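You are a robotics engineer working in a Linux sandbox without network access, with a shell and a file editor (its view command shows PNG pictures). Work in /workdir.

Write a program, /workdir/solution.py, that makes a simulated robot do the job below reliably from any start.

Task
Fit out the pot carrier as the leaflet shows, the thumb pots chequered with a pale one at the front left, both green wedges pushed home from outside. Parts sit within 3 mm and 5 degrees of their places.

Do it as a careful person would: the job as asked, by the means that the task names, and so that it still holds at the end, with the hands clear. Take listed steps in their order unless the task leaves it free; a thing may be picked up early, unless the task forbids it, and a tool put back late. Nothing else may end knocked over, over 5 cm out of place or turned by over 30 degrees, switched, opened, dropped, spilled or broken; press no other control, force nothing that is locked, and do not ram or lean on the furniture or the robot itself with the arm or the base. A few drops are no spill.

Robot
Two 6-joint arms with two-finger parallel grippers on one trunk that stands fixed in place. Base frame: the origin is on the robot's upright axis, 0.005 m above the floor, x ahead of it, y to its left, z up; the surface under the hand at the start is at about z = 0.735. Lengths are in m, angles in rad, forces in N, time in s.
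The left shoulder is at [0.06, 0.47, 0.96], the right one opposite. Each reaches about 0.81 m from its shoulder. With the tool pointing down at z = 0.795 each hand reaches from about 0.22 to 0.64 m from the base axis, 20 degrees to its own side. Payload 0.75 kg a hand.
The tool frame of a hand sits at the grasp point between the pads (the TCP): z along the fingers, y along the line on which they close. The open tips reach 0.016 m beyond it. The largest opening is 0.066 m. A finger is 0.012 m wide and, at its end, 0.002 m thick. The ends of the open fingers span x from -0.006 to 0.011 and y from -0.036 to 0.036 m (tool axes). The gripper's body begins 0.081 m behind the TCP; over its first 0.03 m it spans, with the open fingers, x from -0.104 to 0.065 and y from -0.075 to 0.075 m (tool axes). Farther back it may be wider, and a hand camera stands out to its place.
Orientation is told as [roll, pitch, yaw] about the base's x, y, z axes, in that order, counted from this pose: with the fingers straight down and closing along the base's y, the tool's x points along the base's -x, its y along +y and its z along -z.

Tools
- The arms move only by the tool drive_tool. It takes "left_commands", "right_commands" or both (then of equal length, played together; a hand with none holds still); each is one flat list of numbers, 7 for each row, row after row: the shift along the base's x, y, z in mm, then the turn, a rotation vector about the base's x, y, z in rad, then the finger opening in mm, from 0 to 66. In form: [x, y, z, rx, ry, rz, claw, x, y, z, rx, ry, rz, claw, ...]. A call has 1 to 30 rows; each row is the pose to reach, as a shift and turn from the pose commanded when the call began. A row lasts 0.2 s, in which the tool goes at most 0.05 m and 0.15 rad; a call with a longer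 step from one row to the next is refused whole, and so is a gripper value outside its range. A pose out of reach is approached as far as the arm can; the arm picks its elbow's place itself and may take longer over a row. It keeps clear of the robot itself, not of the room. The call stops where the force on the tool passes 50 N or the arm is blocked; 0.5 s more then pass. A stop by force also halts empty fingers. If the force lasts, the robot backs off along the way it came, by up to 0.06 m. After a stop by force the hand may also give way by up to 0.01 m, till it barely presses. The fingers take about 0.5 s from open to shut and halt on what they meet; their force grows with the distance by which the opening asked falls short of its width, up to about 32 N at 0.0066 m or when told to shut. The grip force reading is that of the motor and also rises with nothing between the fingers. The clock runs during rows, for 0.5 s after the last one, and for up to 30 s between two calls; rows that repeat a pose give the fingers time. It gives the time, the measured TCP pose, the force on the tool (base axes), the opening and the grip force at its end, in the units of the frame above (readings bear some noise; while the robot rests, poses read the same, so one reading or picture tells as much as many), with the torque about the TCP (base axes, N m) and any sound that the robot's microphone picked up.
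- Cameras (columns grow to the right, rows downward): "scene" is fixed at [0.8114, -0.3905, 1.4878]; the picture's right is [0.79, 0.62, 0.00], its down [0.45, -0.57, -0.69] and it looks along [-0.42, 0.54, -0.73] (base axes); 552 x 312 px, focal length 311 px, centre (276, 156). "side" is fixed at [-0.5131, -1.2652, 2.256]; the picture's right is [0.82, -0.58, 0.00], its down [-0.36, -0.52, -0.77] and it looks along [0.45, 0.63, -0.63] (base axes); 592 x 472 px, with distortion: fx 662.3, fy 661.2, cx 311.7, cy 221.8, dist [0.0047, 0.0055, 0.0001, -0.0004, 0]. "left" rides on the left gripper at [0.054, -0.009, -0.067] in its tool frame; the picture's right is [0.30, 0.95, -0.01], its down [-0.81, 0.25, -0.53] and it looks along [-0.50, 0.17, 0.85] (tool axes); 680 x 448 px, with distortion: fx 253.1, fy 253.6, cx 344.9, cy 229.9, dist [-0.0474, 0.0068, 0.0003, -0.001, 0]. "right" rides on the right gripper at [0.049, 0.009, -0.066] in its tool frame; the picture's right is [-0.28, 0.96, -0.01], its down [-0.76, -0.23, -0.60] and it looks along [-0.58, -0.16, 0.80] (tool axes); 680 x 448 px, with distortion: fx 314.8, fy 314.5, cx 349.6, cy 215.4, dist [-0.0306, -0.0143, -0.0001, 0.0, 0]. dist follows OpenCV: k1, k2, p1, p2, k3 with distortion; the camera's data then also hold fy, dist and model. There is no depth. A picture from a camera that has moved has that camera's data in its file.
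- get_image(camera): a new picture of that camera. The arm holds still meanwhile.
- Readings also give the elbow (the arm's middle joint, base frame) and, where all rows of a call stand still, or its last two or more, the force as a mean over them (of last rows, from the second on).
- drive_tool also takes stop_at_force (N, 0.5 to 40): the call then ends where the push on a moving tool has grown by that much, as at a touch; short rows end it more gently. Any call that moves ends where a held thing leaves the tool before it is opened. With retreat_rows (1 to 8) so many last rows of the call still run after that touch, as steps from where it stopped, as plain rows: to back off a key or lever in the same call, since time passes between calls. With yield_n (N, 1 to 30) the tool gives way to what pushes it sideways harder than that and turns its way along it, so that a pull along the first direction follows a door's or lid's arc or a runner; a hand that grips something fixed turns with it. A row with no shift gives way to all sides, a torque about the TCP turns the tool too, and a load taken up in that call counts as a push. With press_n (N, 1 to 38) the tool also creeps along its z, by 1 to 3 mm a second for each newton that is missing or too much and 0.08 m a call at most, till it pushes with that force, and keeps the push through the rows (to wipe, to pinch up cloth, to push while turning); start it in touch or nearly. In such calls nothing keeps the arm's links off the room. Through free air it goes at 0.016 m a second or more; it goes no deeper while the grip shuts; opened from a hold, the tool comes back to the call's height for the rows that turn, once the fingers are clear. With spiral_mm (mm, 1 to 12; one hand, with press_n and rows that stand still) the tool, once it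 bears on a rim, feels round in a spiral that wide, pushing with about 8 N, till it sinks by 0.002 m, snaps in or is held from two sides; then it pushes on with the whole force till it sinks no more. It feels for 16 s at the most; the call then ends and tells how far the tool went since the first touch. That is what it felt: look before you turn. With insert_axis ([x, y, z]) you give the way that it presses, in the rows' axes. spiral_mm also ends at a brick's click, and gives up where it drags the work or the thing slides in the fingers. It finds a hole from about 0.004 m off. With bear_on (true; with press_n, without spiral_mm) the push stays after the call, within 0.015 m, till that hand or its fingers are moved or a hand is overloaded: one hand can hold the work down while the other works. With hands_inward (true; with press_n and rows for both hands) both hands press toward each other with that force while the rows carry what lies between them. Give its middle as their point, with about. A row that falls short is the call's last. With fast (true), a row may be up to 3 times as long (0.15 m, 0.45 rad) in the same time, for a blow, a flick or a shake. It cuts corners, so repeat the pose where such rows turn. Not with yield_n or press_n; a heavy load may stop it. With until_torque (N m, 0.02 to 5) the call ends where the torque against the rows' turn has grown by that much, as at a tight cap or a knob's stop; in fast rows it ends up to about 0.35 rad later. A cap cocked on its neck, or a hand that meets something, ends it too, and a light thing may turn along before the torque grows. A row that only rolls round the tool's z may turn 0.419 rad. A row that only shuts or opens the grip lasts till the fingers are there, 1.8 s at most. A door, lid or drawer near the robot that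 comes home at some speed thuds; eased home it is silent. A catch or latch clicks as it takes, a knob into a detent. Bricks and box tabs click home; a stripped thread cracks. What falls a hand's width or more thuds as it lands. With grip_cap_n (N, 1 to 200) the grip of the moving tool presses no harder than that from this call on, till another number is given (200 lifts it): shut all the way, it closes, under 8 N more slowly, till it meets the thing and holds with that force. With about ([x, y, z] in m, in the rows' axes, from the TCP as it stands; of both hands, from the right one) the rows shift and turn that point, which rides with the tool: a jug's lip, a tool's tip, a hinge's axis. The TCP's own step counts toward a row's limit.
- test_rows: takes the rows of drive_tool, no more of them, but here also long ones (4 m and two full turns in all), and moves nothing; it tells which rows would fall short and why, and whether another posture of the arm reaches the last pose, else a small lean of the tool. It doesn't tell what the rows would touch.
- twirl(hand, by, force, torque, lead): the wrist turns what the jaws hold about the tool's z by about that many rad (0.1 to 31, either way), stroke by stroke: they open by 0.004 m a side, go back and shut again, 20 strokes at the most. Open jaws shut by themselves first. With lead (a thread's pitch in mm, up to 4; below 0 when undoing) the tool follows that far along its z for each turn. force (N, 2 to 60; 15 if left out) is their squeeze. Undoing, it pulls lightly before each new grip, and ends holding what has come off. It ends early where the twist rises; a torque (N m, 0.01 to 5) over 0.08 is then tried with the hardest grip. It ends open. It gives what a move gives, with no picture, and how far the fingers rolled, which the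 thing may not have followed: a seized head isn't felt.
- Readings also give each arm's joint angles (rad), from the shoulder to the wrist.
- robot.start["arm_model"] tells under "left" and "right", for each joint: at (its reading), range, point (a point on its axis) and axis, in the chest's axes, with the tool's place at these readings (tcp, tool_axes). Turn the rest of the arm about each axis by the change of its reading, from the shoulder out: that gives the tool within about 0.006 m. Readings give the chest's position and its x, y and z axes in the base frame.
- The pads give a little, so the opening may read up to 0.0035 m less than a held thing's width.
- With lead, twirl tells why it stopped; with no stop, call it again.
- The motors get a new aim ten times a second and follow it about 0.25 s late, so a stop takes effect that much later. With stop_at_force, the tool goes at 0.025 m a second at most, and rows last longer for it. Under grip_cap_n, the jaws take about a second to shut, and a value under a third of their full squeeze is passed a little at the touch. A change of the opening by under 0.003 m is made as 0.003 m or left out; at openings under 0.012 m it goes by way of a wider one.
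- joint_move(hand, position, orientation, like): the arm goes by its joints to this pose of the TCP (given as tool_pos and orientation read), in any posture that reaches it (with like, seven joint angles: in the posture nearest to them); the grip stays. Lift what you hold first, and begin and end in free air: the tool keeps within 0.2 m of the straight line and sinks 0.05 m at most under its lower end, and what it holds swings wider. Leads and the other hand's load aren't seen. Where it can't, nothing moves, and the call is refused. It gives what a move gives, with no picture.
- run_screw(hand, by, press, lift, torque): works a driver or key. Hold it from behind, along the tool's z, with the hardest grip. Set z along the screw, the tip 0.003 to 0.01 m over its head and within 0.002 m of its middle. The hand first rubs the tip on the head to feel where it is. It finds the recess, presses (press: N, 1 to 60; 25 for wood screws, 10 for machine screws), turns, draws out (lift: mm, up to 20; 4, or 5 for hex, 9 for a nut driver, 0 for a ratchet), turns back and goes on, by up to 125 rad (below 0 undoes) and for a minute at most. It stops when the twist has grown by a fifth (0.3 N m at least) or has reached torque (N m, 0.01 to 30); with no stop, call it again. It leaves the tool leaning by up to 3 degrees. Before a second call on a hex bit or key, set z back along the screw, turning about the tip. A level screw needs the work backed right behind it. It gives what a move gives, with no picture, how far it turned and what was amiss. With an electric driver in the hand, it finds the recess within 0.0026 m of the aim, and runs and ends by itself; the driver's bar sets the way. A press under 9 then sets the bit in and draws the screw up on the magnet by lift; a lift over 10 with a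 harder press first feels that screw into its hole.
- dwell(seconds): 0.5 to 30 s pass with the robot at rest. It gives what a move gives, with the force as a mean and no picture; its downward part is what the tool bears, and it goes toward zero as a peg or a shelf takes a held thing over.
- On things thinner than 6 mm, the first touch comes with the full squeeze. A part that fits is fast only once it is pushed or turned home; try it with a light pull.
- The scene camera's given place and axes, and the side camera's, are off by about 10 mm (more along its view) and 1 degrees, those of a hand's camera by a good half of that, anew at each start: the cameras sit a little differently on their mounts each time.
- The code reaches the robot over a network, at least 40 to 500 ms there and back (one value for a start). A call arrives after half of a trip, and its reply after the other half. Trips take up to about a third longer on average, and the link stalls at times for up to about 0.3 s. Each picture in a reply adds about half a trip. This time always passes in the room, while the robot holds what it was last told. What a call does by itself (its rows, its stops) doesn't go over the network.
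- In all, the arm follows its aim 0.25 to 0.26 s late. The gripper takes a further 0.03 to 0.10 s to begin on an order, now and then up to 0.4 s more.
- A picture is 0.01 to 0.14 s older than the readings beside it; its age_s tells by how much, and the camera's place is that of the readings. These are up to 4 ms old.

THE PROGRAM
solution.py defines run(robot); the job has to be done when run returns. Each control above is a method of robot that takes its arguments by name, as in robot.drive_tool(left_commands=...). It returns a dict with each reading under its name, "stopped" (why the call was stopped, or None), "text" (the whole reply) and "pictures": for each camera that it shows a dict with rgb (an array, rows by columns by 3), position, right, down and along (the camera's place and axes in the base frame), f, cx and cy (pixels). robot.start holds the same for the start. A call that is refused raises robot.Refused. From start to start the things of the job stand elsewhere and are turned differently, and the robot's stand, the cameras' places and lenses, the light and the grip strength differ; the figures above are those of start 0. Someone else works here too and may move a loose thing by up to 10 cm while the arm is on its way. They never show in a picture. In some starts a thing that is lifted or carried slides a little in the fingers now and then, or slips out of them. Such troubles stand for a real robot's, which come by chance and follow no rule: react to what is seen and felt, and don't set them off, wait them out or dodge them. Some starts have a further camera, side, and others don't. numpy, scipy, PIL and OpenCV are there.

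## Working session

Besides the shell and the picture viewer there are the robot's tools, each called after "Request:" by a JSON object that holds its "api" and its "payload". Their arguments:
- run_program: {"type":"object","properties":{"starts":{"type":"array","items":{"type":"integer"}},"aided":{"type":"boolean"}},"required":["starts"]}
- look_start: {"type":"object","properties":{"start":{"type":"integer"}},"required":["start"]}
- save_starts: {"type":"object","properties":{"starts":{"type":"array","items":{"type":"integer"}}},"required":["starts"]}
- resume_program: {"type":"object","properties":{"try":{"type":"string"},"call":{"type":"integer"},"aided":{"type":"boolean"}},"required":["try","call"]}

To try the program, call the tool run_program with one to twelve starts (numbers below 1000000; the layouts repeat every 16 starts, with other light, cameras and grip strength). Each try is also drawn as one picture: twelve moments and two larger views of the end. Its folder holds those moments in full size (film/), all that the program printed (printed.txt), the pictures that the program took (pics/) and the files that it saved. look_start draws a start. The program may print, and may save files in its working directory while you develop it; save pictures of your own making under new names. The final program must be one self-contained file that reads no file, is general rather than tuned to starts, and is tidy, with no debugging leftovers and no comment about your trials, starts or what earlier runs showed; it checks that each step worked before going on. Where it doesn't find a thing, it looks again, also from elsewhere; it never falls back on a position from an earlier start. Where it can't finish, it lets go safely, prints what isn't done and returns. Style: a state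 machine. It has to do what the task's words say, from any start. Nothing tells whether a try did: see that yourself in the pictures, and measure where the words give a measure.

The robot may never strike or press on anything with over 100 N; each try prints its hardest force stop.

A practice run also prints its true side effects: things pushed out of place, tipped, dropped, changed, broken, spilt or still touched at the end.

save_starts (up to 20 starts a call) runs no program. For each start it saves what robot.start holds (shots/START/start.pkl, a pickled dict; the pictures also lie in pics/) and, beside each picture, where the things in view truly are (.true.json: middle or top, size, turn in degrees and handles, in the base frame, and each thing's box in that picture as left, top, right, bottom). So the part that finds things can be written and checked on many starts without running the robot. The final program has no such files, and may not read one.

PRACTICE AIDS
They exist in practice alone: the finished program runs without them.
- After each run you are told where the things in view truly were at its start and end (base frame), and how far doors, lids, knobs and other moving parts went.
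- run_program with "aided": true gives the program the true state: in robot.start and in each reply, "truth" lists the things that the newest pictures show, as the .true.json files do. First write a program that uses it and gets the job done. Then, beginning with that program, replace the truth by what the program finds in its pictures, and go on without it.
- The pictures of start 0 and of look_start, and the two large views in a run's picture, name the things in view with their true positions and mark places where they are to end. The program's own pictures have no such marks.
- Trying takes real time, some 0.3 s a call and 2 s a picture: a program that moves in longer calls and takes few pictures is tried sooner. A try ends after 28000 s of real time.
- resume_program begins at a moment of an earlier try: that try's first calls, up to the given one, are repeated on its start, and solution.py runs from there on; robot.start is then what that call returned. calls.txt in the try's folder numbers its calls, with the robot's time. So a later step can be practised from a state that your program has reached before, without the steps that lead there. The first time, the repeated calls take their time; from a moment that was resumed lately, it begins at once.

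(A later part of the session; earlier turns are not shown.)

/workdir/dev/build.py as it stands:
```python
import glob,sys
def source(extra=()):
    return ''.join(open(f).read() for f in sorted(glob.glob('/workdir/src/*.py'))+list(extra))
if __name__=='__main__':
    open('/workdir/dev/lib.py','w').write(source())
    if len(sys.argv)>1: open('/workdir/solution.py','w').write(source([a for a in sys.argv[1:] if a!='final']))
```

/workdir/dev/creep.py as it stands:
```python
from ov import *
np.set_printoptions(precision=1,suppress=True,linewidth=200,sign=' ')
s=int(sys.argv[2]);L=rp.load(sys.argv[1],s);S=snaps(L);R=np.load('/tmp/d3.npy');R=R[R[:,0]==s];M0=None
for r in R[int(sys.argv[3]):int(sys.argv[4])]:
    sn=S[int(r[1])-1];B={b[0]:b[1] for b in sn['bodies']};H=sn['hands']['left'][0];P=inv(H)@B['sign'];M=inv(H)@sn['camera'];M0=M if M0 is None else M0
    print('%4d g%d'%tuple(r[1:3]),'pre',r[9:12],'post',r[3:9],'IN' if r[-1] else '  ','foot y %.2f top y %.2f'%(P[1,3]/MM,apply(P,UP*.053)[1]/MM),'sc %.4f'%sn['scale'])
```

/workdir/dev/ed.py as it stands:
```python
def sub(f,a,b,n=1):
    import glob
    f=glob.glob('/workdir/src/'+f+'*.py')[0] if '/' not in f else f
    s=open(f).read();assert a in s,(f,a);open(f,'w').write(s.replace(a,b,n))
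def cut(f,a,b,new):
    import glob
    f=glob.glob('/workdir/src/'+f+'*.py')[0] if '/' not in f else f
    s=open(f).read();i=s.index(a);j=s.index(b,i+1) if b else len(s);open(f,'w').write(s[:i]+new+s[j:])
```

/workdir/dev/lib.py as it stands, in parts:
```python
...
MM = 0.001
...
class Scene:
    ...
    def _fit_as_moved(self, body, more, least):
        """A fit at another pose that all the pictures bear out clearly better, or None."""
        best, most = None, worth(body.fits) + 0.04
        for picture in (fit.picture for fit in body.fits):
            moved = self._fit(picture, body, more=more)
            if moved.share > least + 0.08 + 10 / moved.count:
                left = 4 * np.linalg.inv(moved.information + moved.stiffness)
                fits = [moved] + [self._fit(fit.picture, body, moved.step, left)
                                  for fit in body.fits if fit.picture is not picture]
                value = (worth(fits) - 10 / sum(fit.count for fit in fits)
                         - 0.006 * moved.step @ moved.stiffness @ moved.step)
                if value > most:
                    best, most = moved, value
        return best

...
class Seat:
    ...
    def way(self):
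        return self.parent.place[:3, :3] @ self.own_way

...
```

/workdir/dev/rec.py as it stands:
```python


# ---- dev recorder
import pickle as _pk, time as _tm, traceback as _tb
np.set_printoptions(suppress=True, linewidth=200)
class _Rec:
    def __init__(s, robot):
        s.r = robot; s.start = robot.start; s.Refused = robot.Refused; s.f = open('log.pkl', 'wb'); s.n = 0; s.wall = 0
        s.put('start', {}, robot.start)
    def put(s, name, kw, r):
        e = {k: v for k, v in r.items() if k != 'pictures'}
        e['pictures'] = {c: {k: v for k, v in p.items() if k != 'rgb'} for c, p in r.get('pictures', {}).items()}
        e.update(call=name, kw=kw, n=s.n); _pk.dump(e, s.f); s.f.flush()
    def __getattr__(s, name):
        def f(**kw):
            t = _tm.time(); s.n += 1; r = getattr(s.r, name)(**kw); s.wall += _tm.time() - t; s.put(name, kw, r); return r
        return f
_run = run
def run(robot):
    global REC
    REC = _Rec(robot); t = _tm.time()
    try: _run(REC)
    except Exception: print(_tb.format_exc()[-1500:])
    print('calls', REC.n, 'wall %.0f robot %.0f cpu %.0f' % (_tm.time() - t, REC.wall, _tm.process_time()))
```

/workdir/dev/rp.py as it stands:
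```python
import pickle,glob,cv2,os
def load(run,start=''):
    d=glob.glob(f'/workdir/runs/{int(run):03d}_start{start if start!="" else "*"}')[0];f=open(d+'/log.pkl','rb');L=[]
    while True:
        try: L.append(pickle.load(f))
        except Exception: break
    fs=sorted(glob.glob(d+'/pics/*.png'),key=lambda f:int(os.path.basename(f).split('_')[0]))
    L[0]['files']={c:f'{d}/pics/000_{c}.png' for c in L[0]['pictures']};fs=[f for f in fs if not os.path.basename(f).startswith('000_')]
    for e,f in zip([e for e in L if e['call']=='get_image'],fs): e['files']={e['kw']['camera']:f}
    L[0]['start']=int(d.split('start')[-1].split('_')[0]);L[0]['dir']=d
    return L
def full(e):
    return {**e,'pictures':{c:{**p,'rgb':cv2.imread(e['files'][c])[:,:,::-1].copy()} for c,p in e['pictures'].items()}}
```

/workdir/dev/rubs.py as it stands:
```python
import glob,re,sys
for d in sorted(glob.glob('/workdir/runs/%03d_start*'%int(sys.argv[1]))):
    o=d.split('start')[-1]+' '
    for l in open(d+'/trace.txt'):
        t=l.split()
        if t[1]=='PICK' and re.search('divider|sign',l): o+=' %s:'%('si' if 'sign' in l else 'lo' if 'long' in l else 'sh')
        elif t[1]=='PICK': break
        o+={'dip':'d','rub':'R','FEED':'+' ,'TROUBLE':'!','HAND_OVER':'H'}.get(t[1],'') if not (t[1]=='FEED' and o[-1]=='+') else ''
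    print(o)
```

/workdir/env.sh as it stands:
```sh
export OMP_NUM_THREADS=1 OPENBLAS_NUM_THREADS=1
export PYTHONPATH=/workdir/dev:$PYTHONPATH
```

```bash
cd /workdir/dev && . ../env.sh && python3 rubs.py 29; python3 signdip3.py 29; python3 creep.py 29 115 0 22; cat seg.sh; grep -n -B7 "TROUBLE the sign" ../runs/029_start109/trace.txt | cut -c1-170 | head -70
```

```text
109  si:d!!!H!!ddd+dddd!dd+!HH!ddd+d+d+!HHdd+dd+d+
111  si:dd+d+!HHd+d+d+!HHdd+d+d+
115  si:d+dd+!HHdddd+dd+dd+!HHddddddd+dd+ddd+
98  si:d+dd+!HHd+d+d+!HHdd+d+d+
109 20 8 all [ 0.  -0.1 -0.9  0.2  0.   0.1] sd [2.3 0.9 5.5 0.2 2.2 0.3] in [ 0.  -0.2 -4.1  0.1  0.1  0. ] drift [ 0.3  0.8 -4.8]
111 10 8 all [ 0.3 -0.2 -4.7 -0.  -0.1 -0.2] sd [0.3 0.4 1.9 0.1 0.2 0.2] in [ 0.3 -0.2 -4.8 -0.  -0.1 -0.1] drift [ 0.1  0.  -9. ]
115 23 8 all [-0.3 -0.8 -0.3 -0.3 -0.1  0.2] sd [0.7 0.7 1.9 0.1 0.3 0.3] in [ 0.2 -0.4 -4.1 -0.2 -0.2  0.2] drift [-0.3 -1.  -5. ]
98 10 8 all [-0.3  0.6 -4.7  0.3  0.2  0.1] sd [0.3 1.2 2.1 0.2 0.1 0.1] in [-0.3  0.3 -5.1  0.3  0.2  0.1] drift [-0.   0.7 -8.9]
  52 g0 pre [ 0.1 -0.4  3. ] post [-0.3 -0.9 -3.6 -0.1  0.   0. ] IN foot y 0.02 top y 0.02 sc 0.9956
  62 g0 pre [-0.6 -0.3  3.6] post [-1.  -1.3 -0.3 -0.5  0.2 -0. ]    foot y 0.00 top y 0.00 sc 0.9956
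  74 g0 pre [ 0.4 -0.   3.8] post [ 0.3 -0.6 -4.5 -0.1 -0.2  0. ] IN foot y -0.01 top y -0.01 sc 0.9955
 139 g2 pre [-0.3 -1.   2.7] post [-0.5 -1.7  0.1 -0.4 -0.2  0.3]    foot y 0.03 top y 0.03 sc 0.9956
 145 g2 pre [ 0.1  0.6  5.2] post [-0.3 -0.1 -0.1 -0.1 -0.2  0.2]    foot y 0.00 top y 0.00 sc 0.9956
 155 g2 pre [-0.7  0.3  4. ] post [-0.6 -1.4 -0.8 -0.2  0.6  0.1]    foot y -0.02 top y -0.01 sc 0.9956
 170 g2 pre [ 0.3  0.4  4.6] post [ 0.3  0.3 -3.9 -0.2 -0.2  0. ] IN foot y -0.04 top y -0.02 sc 0.9956
 182 g2 pre [-0.4 -0.2  4.9] post [-0.7 -1.6 -0.1 -0.3 -0.1  0.1]    foot y -0.05 top y -0.03 sc 0.9956
 198 g2 pre [ 0.1  0.2  4.4] post [ 0.1 -0.5 -4.2 -0.1 -0.3  0.3] IN foot y -0.07 top y -0.03 sc 0.9956
 210 g2 pre [ 0.4 -0.1  3.3] post [ 0.  -1.5 -0.3 -0.5  0.2  0.1]    foot y -0.06 top y -0.02 sc 0.9956
 224 g2 pre [ 0.6  0.3  3.2] post [-0.1 -0.3 -3.9 -0.3  0.   0.3] IN foot y -0.06 top y -0.00 sc 0.9956
 292 g4 pre [-0.3 -0.5  3.6] post [-0.7 -2.  -0.5 -0.3  0.7  0.4]    foot y -0.05 top y -0.05 sc 0.9954
 304 g4 pre [ 0.3  0.4  5.2] post [-1.2 -1.1 -0.2 -0.7  0.2  0.1]    foot y -0.06 top y -0.06 sc 0.9954
 314 g4 pre [-0.3  1.   3.2] post [-1.  -0.4  0.4 -0.3  0.1  0.9]    foot y -0.03 top y -0.03 sc 0.9954
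 326 g4 pre [ 0.5  0.7  4.8] post [ 0.2 -0.7 -0.  -0.3 -0.3  0.5]    foot y -0.03 top y -0.03 sc 0.9954
 342 g4 pre [ 0.8  0.6  4.6] post [ 0.5  0.4  0.  -0.5 -0.1  0.5]    foot y -0.04 top y -0.04 sc 0.9954
 352 g4 pre [ 0.5  0.8  3.1] post [-1.3 -0.9 -0.1 -0.4  0.4 -0.7]    foot y -0.04 top y -0.04 sc 0.9954
 359 g4 pre [ 0.4  1.   3.2] post [ 0.2  0.1 -3.2 -0.3 -0.3 -0.1] IN foot y -0.04 top y -0.03 sc 0.9954
 375 g4 pre [-1.1 -0.2  4.6] post [-2.  -1.5 -0.4 -0.3  0.6  0. ]    foot y -0.04 top y -0.04 sc 0.9954
 390 g4 pre [ 0.8 -0.4  4.1] post [ 0.6 -0.8 -5.  -0.2 -0.1  0.3] IN foot y -0.04 top y -0.04 sc 0.9953
 399 g4 pre [-0.1 -0.5  3.5] post [-0.5 -1.8 -0.2 -0.2  0.   0.4]    foot y -0.04 top y -0.04 sc 0.9953
 411 g4 pre [ 0.4  0.8  3.9] post [-0.2 -0.5 -0.  -0.2 -0.1  0.6]    foot y -0.06 top y -0.05 sc 0.9954
# seg.sh run start pattern : compact trace of the moves whose PICK line matches
awk -v p="$3" '/ PICK /{f=($0~p)} f' /workdir/runs/$(printf %03d $1)_start$2/trace.txt | sed -e 's/ car [0-9].*//' -e 's/ ca[lr0-9,/!]* / /' -e 's/  look//' -e 's/ cpu .*//' -e 's/ gap .*//' -e 's/-0\.0/0/g' -e 's/\b0\.0\b/0/g' -e 's/\b0\././g'
26-41   look l ca86/420 si94/93 [-0.3 2.1 169.9 | -0.3 1.5 -0.2] in[-12.0 -0.1 30.0 | -0.0 8.1 -0.0] gap 2.8 car 453.1 180.3 -89.4
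27-45   look l cal93/420,r80/420 sil74/94,r51/164 [-0.1 -1.6 49.0 | -0.2 0.4 -0.6] in[-12.0 -0.1 30.3 | -0.0 8.2 -0.0] gap 2.8 car 453.1 180.3 -89.4
28-45 ENTER cpu 25
29-51   look l cal93/420,r81/420 si!l57/94,r46/164 [-0.3 -0.1 34.9 | -0.1 0.1 0.1] in[-12.0 -0.1 30.3 | -0.0 8.3 -0.0] gap 2.8 car 453.2 180.3 -89.4
30-51   dip
31-54    moved si [-10.1   0.1  26.1] [ 0.  -8.1 -0.2]
32-54   look l cal93/420,r81/420 sir87/140,l69/150 [-13.6 0.9 52.4 | -0.0 -8.1 0.3] in[0.1 -0.0 2.4 | -0.0 0.1 0.0] gap 2.8 car 453.2 180.3 -89.4
33:54 TROUBLE the sign has slid in the fingers
34-54 RECOVER cpu 26
35-57    moved si [  5.   -0.1 -28.7] [ 0.   9.4 -0. ]
36-57   look l ca87/420 si97/94 [2.1 2.0 148.4 | -0.2 1.2 0.3] in[-11.4 -0.1 31.5 | -0.0 9.6 0.0] gap 2.8 car 453.1 180.3 -89.4
37-57 CARRY cpu 26
38-59   look l ca83/420 si97/96 [-1.7 1.0 172.1 | 0.2 1.8 0.4] in[-10.9 -0.1 31.9 | -0.0 11.1 0.0] gap 2.8 car 453.1 180.3 -89.4
39-64    moved si [-8.2  0.1 27.4] [ -0.  -11.5  -0.1]
40-64   look l cal93/420,r86/420 sir97/176,l66/150 [-14.9 -0.5 78.5 | 0.0 -10.8 -0.1] in[-0.0 -0.1 2.4 | -0.0 0.1 0.0] gap 2.8 car 453.1 180.3 -89.3
41:64 TROUBLE the sign has slid in the fingers
--
44-68 CARRY cpu 27
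45-70    moved si [  4.3  -0.1 -29. ] [ 0.   9.9 -0. ]
46-70   look l ca84/420 si96/95 [10.5 -1.6 141.9 | -0.0 9.8 -0.1] in[-11.2 -0.1 31.7 | -0.0 10.1 -0.0] gap 2.8 car 453.1 180.4 -89.4
47-70 CARRY cpu 27
48-72   look l ca83/420 si97/97 [-1.8 3.5 172.7 | 0.2 1.8 0.4] in[-10.8 -0.1 32.0 | -0.0 11.3 -0.0] gap 2.8 car 453.1 180.4 -89.4
49-77    moved si [-8.5  0.3 27.6] [  0.  -11.4  -0.3]
50-77   look l cal92/420,r84/420 sir98/177,l61/150 [-14.8 -2.4 78.1 | 0.0 -11.1 -0.3] in[-0.1 -0.1 2.4 | -0.0 0.3 0.1] gap 2.8 car 453.1 180.4 -89.3
51:77 TROUBLE the sign has slid in the fingers
--
62-89   look r sil94/92,r59/340 tool[-24.3 -1.4 -19.8 | 0.2 3.1 0.6]
63-92    moved si [-1.3 -0.  -1.3] [ 0.   1.8 -0. ]
64-92   look r sil97/94,r60/324 tool[-0.8 -0.3 2.5 | -0.4 -4.4 -0.2]
65-95    moved si [-3.9 -0.  -1.3] [-0.   3.8 -0. ]
66-95   look r sil96/90,r63/316 tool[6.0 -1.8 5.3 | -0.2 -2.3 0.5]
67-98   look r sir58/324,l95/96 tool[0.6 -1.6 0.7 | 0.2 0.3 0.2]
68-99 LIFT cpu 30
69:99 TROUBLE the sign is not in the fingers
--
72-101 CARRY cpu 31
73-103   look l ca82/420 si92/96 [1.1 -1.1 174.3 | 0.1 -0.6 -1.0] in[-13.0 -0.6 26.1 | -0.1 2.0 0.1] gap 2.8 car 452.9 180.1 -89.4
74-107    moved si [-1.8 -0.  -0.7] [-0.   1.9 -0. ]
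75-107   look l cal93/420,r81/420 sil76/96,r52/170 [-0.7 -1.0 49.1 | 0.2 1.5 -0.5] in[-12.5 -0.6 26.7 | -0.1 3.8 0.1] gap 2.8 car 453.0 180.0 -89.4
76-107 ENTER cpu 31
77-114    moved si [-10.9   0.2  23.8] [ 0.  -4.5 -0. ]
78-114   look l cal92/420,r80/420 sir94/144,l65/144 [-13.6 -0.8 57.3 | -0.2 -3.4 0.1] in[-0.1 -0.4 2.0 | -0.1 0.1 0.1] gap 2.8 car 453.0 180.0 -89.4
79:114 TROUBLE the sign has slid in the fingers
--
110-196   dip
111-199    moved si [-2.8  0.1  0.2] [-0.  4. -0.]
112-199   look l cal92/420,r85/420 sir97/133,l69/101 [0.2 -0.2 28.8 | 0.2 3.9 0.5] in[0.5 -0.1 1.7 | -0.0 6.3 -0.0] gap 2.8 car 452.5 180.0 -89.4
113-205   look l cal93/420,r81/420 sil70/101,r93/141 [-1.6 -1.6 34.8 | -0.1 0.5 0.1] in[0.6 -0.1 1.5 | -0.0 6.6 -0.0] gap 2.8 car 452.5 180.0 -89.4
114-205   dip
115-208    moved si [-2.1  0.1  0. ] [-0.   2.4 -0. ]
116-208   look l cal91/420,r83/420 sir96/135,l77/102 [-0.4 -0.5 29.7 | 0.2 2.5 0.3] in[0.8 -0.1 1.4 | -0.0 9.0 -0.1] gap 2.8 car 452.5 179.9 -89.4
117:208 TROUBLE the sign has slid in the fingers
--
160-286 CARRY cpu 46
161-288    moved si [  4.2  -0.1 -29.7] [0.  9.7 0. ]
162-288   look l ca84/420 si95/98 [6.5 0.2 145.9 | -0.7 10.4 1.0] in[-13.4 -0.0 33.2 | -0.0 6.9 -0.0] gap 2.8 car 452.0 180.2 -89.5
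163-288 CARRY cpu 46
164-290   look l ca83/420 si95/94 [-2.4 -0.3 169.3 | -0.1 1.9 0.6] in[-13.0 -0.0 33.9 | -0.0 8.5 -0.0] gap 2.8 car 452.0 180.2 -89.5
165-295    moved si [-9.2  0.1 28.5] [  0.  -10.9  -0.1]
166-295   look l cal93/420,r85/420 sir98/175,l69/158 [-14.1 -3.5 78.5 | -0.2 -10.5 -0.5] in[-0.5 -0.0 3.9 | -0.0 -2.2 0.0] gap 2.8 car 452.0 180.1 -89.5
167:295 TROUBLE the sign has slid in the fingers
```

```bash
cd /workdir/dev && . ../env.sh && python3 ov.py 29 109 63,63p,70,88 1 2; sed -n 18,26p ../runs/029_start109/trace.txt | cut -c1-150
```

```text
31   look l st100/189 si73/334 tool[-0.4 1.3 -23.2 | 0.2 -0.1 0.1]
33   look l st98/159 si!50/344 tool[-0.4 -0.3 -0.6 | 0.5 0.1 0.0]
34 LIFT cpu 24
36   look l si61/116 [306.8 104.0 35.5 | 0.3 1.0 -4.5] in[0.4 0.0 0.9 | 0.0 1.3 0.0] gap 2.8
36 CARRY cpu 24
39    moved si [  9.8  -0.1 -28.1] [0.  5.3 0. ]
39   look l ca86/420 si97/94 [12.0 2.3 133.1 | -2.2 5.1 -0.2] in[-12.4 -0.0 29.2 | -0.0 6.7 -0.0] gap 2.8 car 453.1 180.3 -89.4
39 CARRY cpu 24
41   look l ca86/420 si94/93 [-0.3 2.1 169.9 | -0.3 1.5 -0.2] in[-12.0 -0.1 30.0 | -0.0 8.1 -0.0] gap 2.8 car 453.1 180.3 -89.4
```

View /workdir/v/a.png

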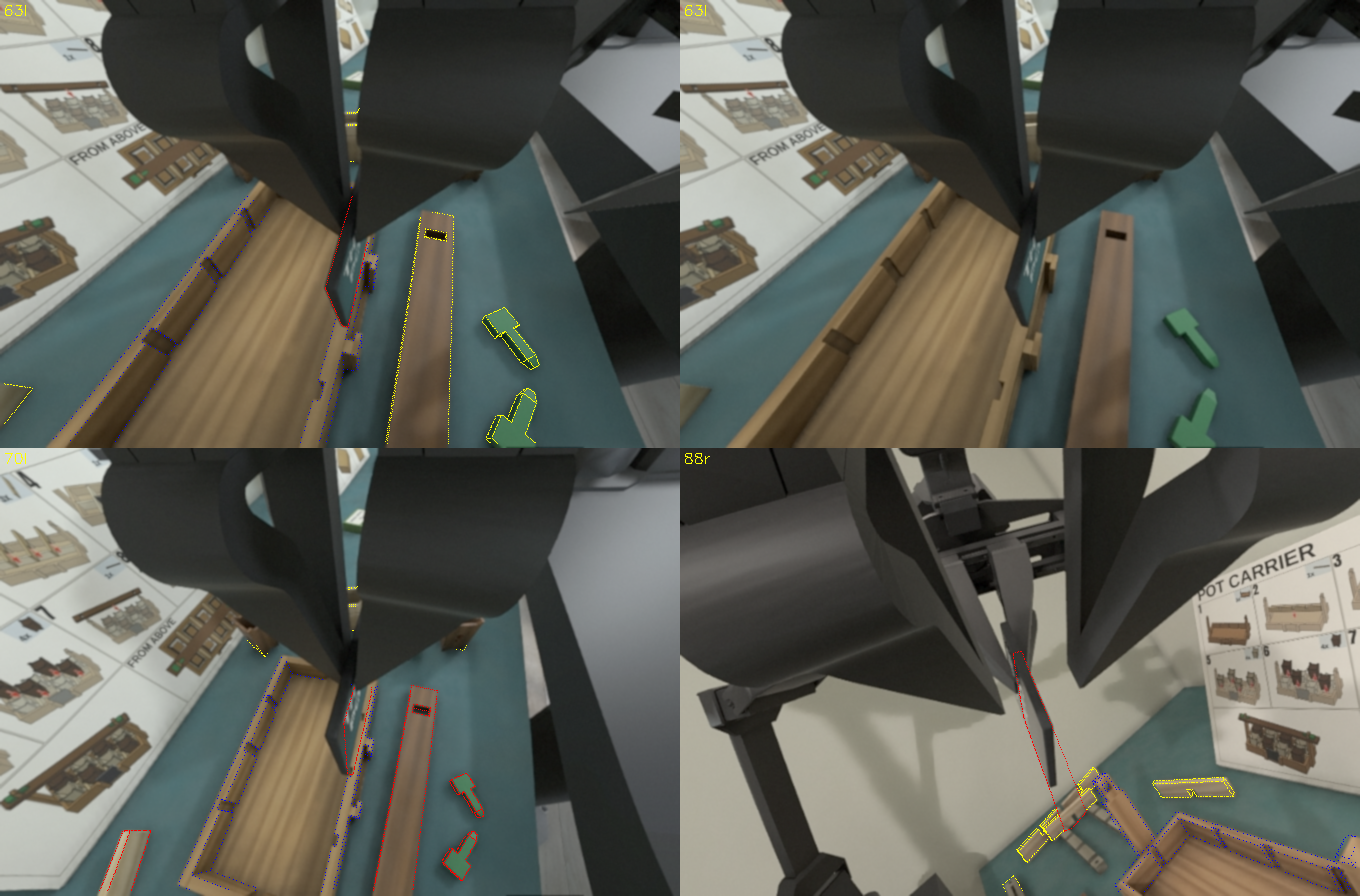

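```bash
cd /workdir && . env.sh && python3 - <<'E'
import sys; sys.path.insert(0,'dev')
from ed import *
sub('d_','''        """A fit at another pose that all the pictures bear out clearly better, or None."""
''','''        """A fit at another pose that all the pictures bear out clearly better, or None.

        A single edge of the body is too little to believe in a long way.
        """
''')
sub('d_','''            if moved.share > least + 0.08 + 10 / moved.count:
''','''            is_likely = moved.solid is body.solid or np.linalg.norm(moved.step[:3]) < 9 * MM
            if is_likely and moved.share > least + 0.08 + 10 / moved.count:
''')
E
python3 dev/build.py && python3 dev/build.py dev/hooks.py dev/rec.py
```

```text
(no output)
```

Request:
{"api": "run_program", "payload": {"starts": [116,117,118,119,120,121,122,125], "aided": true}}

```text
start 116: the program ran to its end; ended at 1798 s after 939 calls; force stops 0; side effects: none; picture: runs/030_start116/film.png
truly, at the start (base frame, m): pot carrier middle [0.551, 0.155, 0.814], turned -109.0 degrees; long divider middle [0.582, 0.557, 0.754], turned 178.0 degrees; black sign middle [0.372, 0.46, 0.77], turned -94.0 degrees; short divider middle [0.53, 0.319, 0.754], turned -156.0 degrees; short divider middle [0.622, 0.376, 0.756], turned -3.0 degrees; short divider middle [0.429, 0.521, 0.754], turned 129.0 degrees; pale thumb pot middle [0.612, -0.134, 0.772], turned -80.0 degrees; dark thumb pot middle [0.444, -0.182, 0.772], turned -90.0 degrees; dark thumb pot middle [0.521, -0.076, 0.772], turned -106.0 degrees; pale thumb pot middle [0.461, -0.022, 0.772], turned -70.0 degrees; pale thumb pot middle [0.517, -0.155, 0.772], turned -108.0 degrees; dark thumb pot middle [0.369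, -0.021, 0.772], turned -93.0 degrees; dark thumb pot middle [0.438, -0.112, 0.772], turned -77.0 degrees; pale thumb pot middle [0.62, -0.016, 0.772], turned -99.0 degrees; carrier handle middle [0.423, 0.201, 0.745], turned -100.0 degrees; locking wedge middle [0.359, 0.216, 0.744], turned 68.0 degrees
truly, at the end (base frame, m): pot carrier middle [0.523, 0.176, 0.814], turned -107.0 degrees; long divider middle [0.528, 0.174, 0.762], turned 73.0 degrees; black sign middle [0.463, 0.194, 0.774], turned 72.0 degrees; short divider middle [0.528, 0.174, 0.762], turned 163.0 degrees; short divider middle [0.51, 0.117, 0.762], turned -17.0 degrees; short divider middle [0.546, 0.231, 0.762], turned -17.0 degrees; pale thumb pot middle [0.489, 0.156, 0.78], turned -107.0 degrees; dark thumb pot middle [0.546, 0.137, 0.78], turned -108.0 degrees; dark thumb pot middle [0.474, 0.098, 0.78], turned -108.0 degrees; pale thumb pot middle [0.566, 0.193, 0.78], turned 72.0 degrees; pale thumb pot middle [0.527, 0.268, 0.78], turned 73.0 degrees; dark thumb pot middle [0.584, 0.251, 0.78], turned 72.0 degrees; dark thumb pot middle [0.508, 0.211, 0.78], turned 72.0 degrees; pale thumb pot middle [0.529, 0.08, 0.78], turned -108.0 degrees; carrier handle middle [0.527, 0.174, 0.865], turned -108.0 degrees; locking wedge middle [0.489, 0.052, 0.875], turned 72.0 degrees
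The pot carrier is fitted out.
calls 939 wall 1641 robot 1445 cpu 157

start 117: the program ran to its end; ended at 1643 s after 1000 calls; force stops 0; side effects: none; picture: runs/030_start117/film.png
truly, at the start (base frame, m): pot carrier middle [0.515, 0.149, 0.824], turned -98.0 degrees; long divider middle [0.512, 0.335, 0.765], turned -6.0 degrees; black sign middle [0.355, 0.418, 0.778], turned -96.0 degrees; short divider middle [0.609, 0.156, 0.761], turned -98.0 degrees; short divider middle [0.698, 0.359, 0.761], turned -115.0 degrees; short divider middle [0.546, 0.512, 0.761], turned 166.0 degrees; pale thumb pot middle [0.324, -0.107, 0.78], turned -98.0 degrees; dark thumb pot middle [0.572, -0.104, 0.78], turned -74.0 degrees; dark thumb pot middle [0.388, -0.176, 0.78], turned 62.0 degrees; pale thumb pot middle [0.4, -0.092, 0.78], turned -104.0 degrees; pale thumb pot middle [0.498, -0.059, 0.78], turned -127.0 degrees; dark thumb pot middle [0.504, -0.19, 0.78], turned -83.0 degrees; dark thumb pot middle [0.58, -0.208, 0.78], turned -123.0 degrees; pale thumb pot middle [0.398, -0.268, 0.78], turned -107.0 degrees; carrier handle middle [0.403, 0.132, 0.752], turned -95.0 degrees; locking wedge middle [0.319, 0.183, 0.75], turned -106.0 degrees
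truly, at the end (base frame, m): pot carrier middle [0.508, 0.149, 0.824], turned -90.0 degrees; long divider middle [0.513, 0.149, 0.769], turned -90.0 degrees; black sign middle [0.443, 0.149, 0.782], turned -90.0 degrees; short divider middle [0.513, 0.087, 0.769], turned 0.0 degrees; short divider middle [0.513, 0.211, 0.769], turned -180.0 degrees; short divider middle [0.513, 0.149, 0.769], turned -180.0 degrees; pale thumb pot middle [0.482, 0.242, 0.788], turned 88.0 degrees; dark thumb pot middle [0.482, 0.057, 0.788], turned -90.0 degrees; dark thumb pot middle [0.483, 0.181, 0.788], turned -90.0 degrees; pale thumb pot middle [0.545, 0.179, 0.788], turned -89.0 degrees; pale thumb pot middle [0.545, 0.055, 0.788], turned 90.0 degrees; dark thumb pot middle [0.545, 0.243, 0.788], turned 91.0 degrees; dark thumb pot middle [0.544, 0.118, 0.788], turned -90.0 degrees; pale thumb pot middle [0.484, 0.118, 0.788], turned 90.0 degrees; carrier handle middle [0.512, 0.15, 0.877], turned 90.0 degrees; locking wedge middle [0.514, 0.015, 0.887], turned 90.0 degrees
grip: the pot has moved
approach: the pot is no longer where it was
The pot carrier is fitted out.
calls 1000 wall 1578 robot 1352 cpu 186

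start 118: the program ran to its end; ended at 1965 s after 1085 calls; force stops 0; side effects: none; picture: runs/030_start118/film.png
truly, at the start (base frame, m): pot carrier middle [0.563, 0.171, 0.82], turned -71.0 degrees; long divider middle [0.517, 0.353, 0.764], turned 0.0 degrees; black sign middle [0.352, 0.421, 0.776], turned -90.0 degrees; short divider middle [0.517, 0.398, 0.764], turned 0.0 degrees; short divider middle [0.517, 0.443, 0.764], turned 0.0 degrees; short divider middle [0.663, 0.475, 0.76], turned 110.0 degrees; pale thumb pot middle [0.508, -0.21, 0.778], turned -94.0 degrees; dark thumb pot middle [0.365, -0.069, 0.778], turned -102.0 degrees; dark thumb pot middle [0.54, -0.053, 0.778], turned -141.0 degrees; pale thumb pot middle [0.367, -0.156, 0.778], turned -85.0 degrees; pale thumb pot middle [0.432, -0.173, 0.778], turned -71.0 degrees; dark thumb pot middle [0.633, -0.024, 0.778], turned 88.0 degrees; dark thumb pot middle [0.623, -0.209, 0.778], turned -76.0 degrees; pale thumb pot middle [0.453, -0.073, 0.778], turned -86.0 degrees; carrier handle middle [0.402, 0.157, 0.751], turned -98.0 degrees; locking wedge middle [0.33, 0.149, 0.749], turned -118.0 degrees
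truly, at the end (base frame, m): pot carrier middle [0.543, 0.147, 0.82], turned -78.0 degrees; long divider middle [0.548, 0.147, 0.767], turned 102.0 degrees; black sign middle [0.482, 0.134, 0.78], turned -78.0 degrees; short divider middle [0.56, 0.089, 0.767], turned -168.0 degrees; short divider middle [0.548, 0.147, 0.767], turned -168.0 degrees; short divider middle [0.535, 0.205, 0.767], turned 12.0 degrees; pale thumb pot middle [0.596, 0.066, 0.786], turned -76.0 degrees; dark thumb pot middle [0.56, 0.241, 0.786], turned 102.0 degrees; dark thumb pot middle [0.513, 0.171, 0.786], turned -78.0 degrees; pale thumb pot middle [0.524, 0.114, 0.786], turned -76.0 degrees; pale thumb pot middle [0.571, 0.183, 0.786], turned -78.0 degrees; dark thumb pot middle [0.539, 0.054, 0.786], turned -77.0 degrees; dark thumb pot middle [0.583, 0.125, 0.786], turned -77.0 degrees; pale thumb pot middle [0.501, 0.228, 0.786], turned 102.0 degrees; carrier handle middle [0.548, 0.148, 0.87], turned 102.0 degrees; locking wedge middle [0.575, 0.022, 0.88], turned 102.0 degrees
carry: the left arm was stopped on its way
recover: the short divider is not in the fingers
set_down: the wedge has slid in the fingers
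feed: the wedge has slid in the fingers
The pot carrier is fitted out.
calls 1085 wall 1920 robot 1707 cpu 173

start 119: the program ran to its end; ended at 1608 s after 818 calls; force stops 0; side effects: none; picture: runs/030_start119/film.png
truly, at the start (base frame, m): pot carrier middle [0.48, 0.163, 0.818], turned -91.0 degrees; long divider middle [0.49, 0.371, 0.764], turned -4.0 degrees; black sign middle [0.33, 0.449, 0.775], turned -94.0 degrees; short divider middle [0.411, 0.469, 0.76], turned 93.0 degrees; short divider middle [0.357, 0.508, 0.76], turned -72.0 degrees; short divider middle [0.61, 0.336, 0.76], turned 15.0 degrees; pale thumb pot middle [0.526, -0.174, 0.777], turned -100.0 degrees; dark thumb pot middle [0.376, -0.027, 0.777], turned -72.0 degrees; dark thumb pot middle [0.308, -0.04, 0.777], turned -89.0 degrees; pale thumb pot middle [0.451, -0.021, 0.777], turned -5.0 degrees; pale thumb pot middle [0.448, -0.133, 0.777], turned -120.0 degrees; dark thumb pot middle [0.513, -0.003, 0.777], turned -82.0 degrees; dark thumb pot middle [0.313, -0.106, 0.777], turned 127.0 degrees; pale thumb pot middle [0.548, -0.08, 0.777], turned -118.0 degrees; carrier handle middle [0.381, 0.173, 0.751], turned -93.0 degrees; locking wedge middle [0.323, 0.165, 0.75], turned -93.0 degrees
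truly, at the end (base frame, m): pot carrier middle [0.483, 0.155, 0.818], turned -90.0 degrees; long divider middle [0.488, 0.155, 0.767], turned -90.0 degrees; black sign middle [0.423, 0.154, 0.779], turned -90.0 degrees; short divider middle [0.488, 0.212, 0.767], turned -180.0 degrees; short divider middle [0.489, 0.097, 0.767], turned -180.0 degrees; short divider middle [0.487, 0.155, 0.767], turned 1.0 degrees; pale thumb pot middle [0.46, 0.125, 0.785], turned 90.0 degrees; dark thumb pot middle [0.459, 0.184, 0.785], turned 90.0 degrees; dark thumb pot middle [0.516, 0.128, 0.785], turned -89.0 degrees; pale thumb pot middle [0.458, 0.24, 0.785], turned 90.0 degrees; pale thumb pot middle [0.517, 0.184, 0.785], turned -89.0 degrees; dark thumb pot middle [0.459, 0.067, 0.785], turned -90.0 degrees; dark thumb pot middle [0.515, 0.241, 0.785], turned -90.0 degrees; pale thumb pot middle [0.517, 0.068, 0.785], turned -90.0 degrees; carrier handle middle [0.488, 0.155, 0.867], turned -90.0 degrees; locking wedge middle [0.487, 0.28, 0.877], turned -90.0 degrees
grip: the pot has moved
approach: the pot is no longer where it was
The pot carrier is fitted out.
calls 818 wall 1481 robot 1307 cpu 130

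start 120: the program ran to its end; ended at 1539 s after 842 calls; force stops 0; side effects: none; picture: runs/030_start120/film.png
truly, at the start (base frame, m): pot carrier middle [0.469, 0.159, 0.818], turned -103.0 degrees; long divider middle [0.439, 0.376, 0.761], turned -1.0 degrees; black sign middle [0.275, 0.447, 0.773], turned -91.0 degrees; short divider middle [0.297, 0.511, 0.757], turned -79.0 degrees; short divider middle [0.581, 0.536, 0.757], turned 153.0 degrees; short divider middle [0.559, 0.459, 0.757], turned 91.0 degrees; pale thumb pot middle [0.311, -0.073, 0.776], turned 138.0 degrees; dark thumb pot middle [0.627, -0.067, 0.776], turned -65.0 degrees; dark thumb pot middle [0.378, -0.032, 0.776], turned -77.0 degrees; pale thumb pot middle [0.46, -0.138, 0.776], turned 109.0 degrees; pale thumb pot middle [0.461, -0.05, 0.776], turned -115.0 degrees; dark thumb pot middle [0.394, -0.147, 0.776], turned -89.0 degrees; dark thumb pot middle [0.558, -0.171, 0.776], turned 4.0 degrees; pale thumb pot middle [0.274, -0.139, 0.776], turned -104.0 degrees; carrier handle middle [0.364, 0.185, 0.748], turned -104.0 degrees; locking wedge middle [0.303, 0.294, 0.747], turned 153.0 degrees
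truly, at the end (base frame, m): pot carrier middle [0.47, 0.152, 0.818], turned -102.0 degrees; long divider middle [0.475, 0.151, 0.765], turned -102.0 degrees; black sign middle [0.408, 0.165, 0.777], turned -102.0 degrees; short divider middle [0.486, 0.21, 0.765], turned 168.0 degrees; short divider middle [0.462, 0.092, 0.765], turned -12.0 degrees; short divider middle [0.475, 0.151, 0.765], turned -12.0 degrees; pale thumb pot middle [0.463, 0.245, 0.783], turned -100.0 degrees; dark thumb pot middle [0.427, 0.069, 0.783], turned -102.0 degrees; dark thumb pot middle [0.452, 0.187, 0.783], turned -102.0 degrees; pale thumb pot middle [0.511, 0.173, 0.783], turned 78.0 degrees; pale thumb pot middle [0.485, 0.056, 0.783], turned 78.0 degrees; dark thumb pot middle [0.522, 0.235, 0.783], turned 78.0 degrees; dark thumb pot middle [0.499, 0.114, 0.783], turned -102.0 degrees; pale thumb pot middle [0.439, 0.127, 0.783], turned 78.0 degrees; carrier handle middle [0.474, 0.151, 0.87], turned 78.0 degrees; locking wedge middle [0.448, 0.023, 0.88], turned 78.0 degrees
grip: the pot has moved
The pot carrier is fitted out.
calls 842 wall 1456 robot 1280 cpu 136

start 121: the program ran to its end; ended at 1544 s after 908 calls; force stops 0; side effects: none; picture: runs/030_start121/film.png
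truly, at the start (base frame, m): pot carrier middle [0.506, 0.103, 0.815], turned -89.0 degrees; long divider middle [0.646, 0.45, 0.756], turned 76.0 degrees; black sign middle [0.346, 0.428, 0.772], turned -95.0 degrees; short divider middle [0.612, 0.252, 0.756], turned -77.0 degrees; short divider middle [0.442, 0.471, 0.756], turned -112.0 degrees; short divider middle [0.524, 0.422, 0.756], turned 94.0 degrees; pale thumb pot middle [0.343, -0.118, 0.774], turned -105.0 degrees; dark thumb pot middle [0.641, -0.016, 0.774], turned -103.0 degrees; dark thumb pot middle [0.414, -0.083, 0.774], turned -118.0 degrees; pale thumb pot middle [0.402, -0.174, 0.774], turned 76.0 degrees; pale thumb pot middle [0.523, -0.07, 0.774], turned 43.0 degrees; dark thumb pot middle [0.51, -0.147, 0.774], turned -85.0 degrees; dark thumb pot middle [0.312, 0.011, 0.774], turned -149.0 degrees; pale thumb pot middle [0.631, -0.136, 0.774], turned -109.0 degrees; carrier handle middle [0.405, 0.149, 0.748], turned 88.0 degrees; locking wedge middle [0.347, 0.279, 0.746], turned 111.0 degrees
truly, at the end (base frame, m): pot carrier middle [0.495, 0.122, 0.815], turned -86.0 degrees; long divider middle [0.5, 0.122, 0.763], turned -86.0 degrees; black sign middle [0.434, 0.117, 0.775], turned -86.0 degrees; short divider middle [0.495, 0.179, 0.763], turned 3.0 degrees; short divider middle [0.503, 0.064, 0.763], turned -176.0 degrees; short divider middle [0.5, 0.122, 0.763], turned -176.0 degrees; pale thumb pot middle [0.465, 0.207, 0.781], turned 94.0 degrees; dark thumb pot middle [0.476, 0.034, 0.781], turned -86.0 degrees; dark thumb pot middle [0.468, 0.149, 0.781], turned -86.0 degrees; pale thumb pot middle [0.527, 0.153, 0.781], turned 93.0 degrees; pale thumb pot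 middle [0.534, 0.037, 0.781], turned 93.0 degrees; dark thumb pot middle [0.529, 0.095, 0.781], turned -87.0 degrees; dark thumb pot middle [0.522, 0.209, 0.781], turned 94.0 degrees; pale thumb pot middle [0.474, 0.091, 0.781], turned 92.0 degrees; carrier handle middle [0.499, 0.123, 0.863], turned -86.0 degrees; locking wedge middle [0.508, -0.002, 0.873], turned 94.0 degrees
The pot carrier is fitted out.
calls 908 wall 1527 robot 1304 cpu 180

start 122: the program ran to its end; ended at 1612 s after 878 calls; force stops 0; side effects: none; picture: runs/030_start122/film.png
truly, at the start (base frame, m): pot carrier middle [0.489, 0.146, 0.826], turned -85.0 degrees; long divider middle [0.425, 0.364, 0.768], turned 2.0 degrees; black sign middle [0.258, 0.428, 0.78], turned -88.0 degrees; short divider middle [0.429, 0.487, 0.764], turned -81.0 degrees; short divider middle [0.29, 0.561, 0.764], turned 34.0 degrees; short divider middle [0.539, 0.303, 0.764], turned 175.0 degrees; pale thumb pot middle [0.446, -0.215, 0.783], turned -73.0 degrees; dark thumb pot middle [0.319, -0.152, 0.783], turned -69.0 degrees; dark thumb pot middle [0.524, -0.035, 0.783], turned 6.0 degrees; pale thumb pot middle [0.345, -0.087, 0.783], turned -131.0 degrees; pale thumb pot middle [0.445, -0.073, 0.783], turned -69.0 degrees; dark thumb pot middle [0.274, -0.075, 0.783], turned -99.0 degrees; dark thumb pot middle [0.407, -0.137, 0.783], turned -125.0 degrees; pale thumb pot middle [0.634, -0.118, 0.783], turned -45.0 degrees; carrier handle middle [0.323, 0.157, 0.755], turned -86.0 degrees; locking wedge middle [0.264, 0.176, 0.753], turned -121.0 degrees
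truly, at the end (base frame, m): pot carrier middle [0.489, 0.144, 0.826], turned -85.0 degrees; long divider middle [0.494, 0.144, 0.772], turned -85.0 degrees; black sign middle [0.424, 0.138, 0.784], turned -85.0 degrees; short divider middle [0.494, 0.143, 0.772], turned 5.0 degrees; short divider middle [0.489, 0.204, 0.772], turned 5.0 degrees; short divider middle [0.499, 0.083, 0.772], turned 5.0 degrees; pale thumb pot middle [0.522, 0.178, 0.791], turned -85.0 degrees; dark thumb pot middle [0.526, 0.115, 0.791], turned -85.0 degrees; dark thumb pot middle [0.471, 0.051, 0.791], turned -85.0 degrees; pale thumb pot middle [0.456, 0.233, 0.791], turned -85.0 degrees; pale thumb pot middle [0.467, 0.111, 0.791], turned 93.0 degrees; dark thumb pot middle [0.517, 0.239, 0.791], turned 95.0 degrees; dark thumb pot middle [0.46, 0.172, 0.791], turned -85.0 degrees; pale thumb pot middle [0.531, 0.055, 0.791], turned -85.0 degrees; carrier handle middle [0.493, 0.145, 0.878], turned 95.0 degrees; locking wedge middle [0.505, 0.012, 0.889], turned 95.0 degrees
carry: the left arm was stopped on its way
recover: the handle is not in the fingers
The pot carrier is fitted out.
calls 878 wall 1506 robot 1336 cpu 135

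start 125: the program ran to its end; ended at 1475 s after 954 calls; force stops 0; side effects: none; picture: runs/030_start125/film.png
truly, at the start (base frame, m): pot carrier middle [0.442, 0.177, 0.823], turned -90.0 degrees; long divider middle [0.44, 0.575, 0.761], turned 8.0 degrees; black sign middle [0.273, 0.483, 0.777], turned -94.0 degrees; short divider middle [0.287, 0.319, 0.761], turned -98.0 degrees; short divider middle [0.577, 0.341, 0.761], turned 107.0 degrees; short divider middle [0.442, 0.538, 0.765], turned -4.0 degrees; pale thumb pot middle [0.326, -0.1, 0.78], turned -6.0 degrees; dark thumb pot middle [0.265, -0.158, 0.78], turned -100.0 degrees; dark thumb pot middle [0.286, -0.044, 0.78], turned -75.0 degrees; pale thumb pot middle [0.356, -0.017, 0.78], turned -100.0 degrees; pale thumb pot middle [0.441, -0.055, 0.78], turned 15.0 degrees; dark thumb pot middle [0.569, 0.013, 0.78], turned -118.0 degrees; dark thumb pot middle [0.54, -0.133, 0.78], turned -80.0 degrees; pale thumb pot middle [0.515, -0.065, 0.78], turned -78.0 degrees; carrier handle middle [0.328, 0.212, 0.752], turned -93.0 degrees; locking wedge middle [0.269, 0.219, 0.751], turned -120.0 degrees
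truly, at the end (base frame, m): pot carrier middle [0.439, 0.177, 0.823], turned -90.0 degrees; long divider middle [0.444, 0.177, 0.769], turned -90.0 degrees; black sign middle [0.375, 0.177, 0.781], turned -90.0 degrees; short divider middle [0.443, 0.237, 0.769], turned 0.0 degrees; short divider middle [0.443, 0.177, 0.769], turned -180.0 degrees; short divider middle [0.444, 0.116, 0.769], turned -180.0 degrees; pale thumb pot middle [0.473, 0.208, 0.787], turned -90.0 degrees; dark thumb pot middle [0.414, 0.207, 0.787], turned -91.0 degrees; dark thumb pot middle [0.474, 0.267, 0.787], turned 90.0 degrees; pale thumb pot middle [0.413, 0.266, 0.787], turned 86.0 degrees; pale thumb pot middle [0.415, 0.146, 0.787], turned 90.0 degrees; dark thumb pot middle [0.413, 0.086, 0.787], turned 90.0 degrees; dark thumb pot middle [0.476, 0.146, 0.787], turned -90.0 degrees; pale thumb pot middle [0.474, 0.087, 0.787], turned -91.0 degrees; carrier handle middle [0.444, 0.177, 0.874], turned -90.0 degrees; locking wedge middle [0.444, 0.046, 0.884], turned 91.0 degrees
enter: the sign won't go in
enter: the wedge has slid in the fingers
The pot carrier is fitted out.
calls 954 wall 1481 robot 1312 cpu 129
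```

```bash
cd /workdir/dev && . ../env.sh && cp -r ../src src_run030 && python3 score.py 30; python3 rubs.py 30; bash seg.sh 30 125 "PICK sign" | grep -A1 -B1 dip | grep -v -e '^--' | cut -c1-120 | head -50
```

```text
116 lo 1.1/0 sh 1.4/0 si 1.1/1 ha 1.3/1 we 1.7/1 pa 2.2/1 da 2.1/1
117 lo 0.6/0 sh 0.6/0 si 0.5/0 ha 1.6/0 we 1.1/0 pa 1.9/2 da 1.6/1
118 lo 0.6/0 sh 0.8/0 si 0.7/0 ha 0.5/0 we 1.4/0 pa 2.0/2 da 2.1/1
119 lo 0.7/0 sh 1.0/1 si 0.4/0 ha 0.7/0 we 2.2/0 pa 1.3/1 da 2.1/1
120 lo 1.2/0 sh 1.4/0 si 0.6/0 ha 1.2/0 we 1.3/0 pa 1.4/2 da 2.2/0
121 lo 0.6/0 sh 0.8/1 si 0.7/0 ha 1.5/0 we 0.6/0 pa 1.5/2 da 1.4/1
122 lo 0.7/0 sh 1.2/0 si 1.1/0 ha 1.3/0 we 2.2/0 pa 1.6/2 da 2.0/0
125 lo 0.6/0 sh 0.7/0 si 1.0/0 ha 0.6/0 we 1.0/1 pa 1.5/4 da 2.3/1
116  lo:dd+ sh:ddd+ sh:d+ sh:dd+ si:dd+ si:+
117  lo:dd+ sh:dd+ sh:dddd+ sh: sh:ddd+ si:d+
118  lo:d lo:ddd+ sh:dd+ sh:!! sh:d+ sh:Hd sh:dddd+ si:d+
119  lo:dd+ sh:d+ sh:dd+ sh:d+ si:dd+
120  lo:d+ sh:d+ sh:d+ sh:d sh:d+ si:d+
121  lo:d+ sh:dd+ sh:ddd+ sh:d+ si:d+
122  lo:dd+ sh:dd+ sh:d sh:d+ sh:d sh:ddddd+ si:d+
125  lo:d+ sh:ddd+ sh:dddd+ sh:dd+ si:dddddddd!dd+
296  l sil96/251,r97/121 [-.5 -.5 35.2 | -.1 0 .1] in[.8 0 .2 | 0 -.1 0]
296   dip
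299  l sil94/253,r98/120 [-1.0 -1.5 30.3 | -.3 0 .1] in[.9 0 .1 | 0 .2 0]
306  l sil95/252,r98/121 [-.4 .6 35.6 | -.1 .2 .2] in[.9 0 -.1 | 0 .1 0]
306   dip
309    moved si [-.5 -.1 -.1] [ .   1.1 -. ]
322  l sil91/257,r96/120 [.1 1.4 35.5 | -.1 .1 .3] in[1.0 0 -.5 | 0 -1.4 0]
322   dip
325  l sil89/259,r96/119 [-1.2 -.9 29.8 | -.5 .7 .4] in[1.0 0 -.5 | 0 -1.5 0]
337  l sil95/258,r95/120 [1.1 1.8 35.3 | .1 .3 -.1] in[1.1 0 -.7 | 0 -2.5 0]
337   dip
340    moved si [ .6 -.  -.9] [ .  -.5 -. ]
350  l sil95/257,r97/120 [.3 1.8 35.1 | -.2 .2 .1] in[1.1 0 -.7 | 0 -2.1 0]
350   dip
353    moved si [ .4 -.  -.8] [ .  -.3 -. ]
359  l sil96/257,r96/120 [1.3 1.8 35.0 | -.1 -.1 -.6] in[1.1 0 -.8 | 0 -1.5 0]
359   dip
362  l sil88/260,r82/119 [.7 .1 30.3 | -.3 -.1 -.6] in[1.2 0 -.9 | 0 -1.3 0]
378  l sil97/259,r93/120 [1.0 1.3 34.8 | -.2 -.2 -.2] in[1.1 0 -.9 | 0 -1.4 0]
378   dip
381  l sil95/261,r88/120 [-.2 1.6 30.3 | -.4 .2 .1] in[1.1 0 -.9 | 0 -1.2 0]
388  l sil96/257,r98/120 [1.4 -.4 36.1 | .1 0 .3] in[1.1 0 -1.0 | 0 -1.1 0]
388   dip
391    moved si [ .5 -.1 -.2] [ .  -.6 -. ]
411  l sil96/258,r98/124 [-.2 1.0 35.3 | -.2 .2 0] in[1.1 0 -1.2 | 0 -.8 0]
411   dip
414  l sil90/261,r86/122 [-.4 .4 30.4 | -.4 .2 0] in[1.1 0 -1.2 | 0 -.6 0]
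418  l sil94/257,r99/121 [.9 .5 34.2 | .1 0 0] in[1.1 0 -1.3 | 0 -.5 0]
418   dip
421  l sil95/257,r93/112 [.8 .6 27.4 | -.1 .1 0] in[1.1 0 -1.2 | 0 -.5 0]
```

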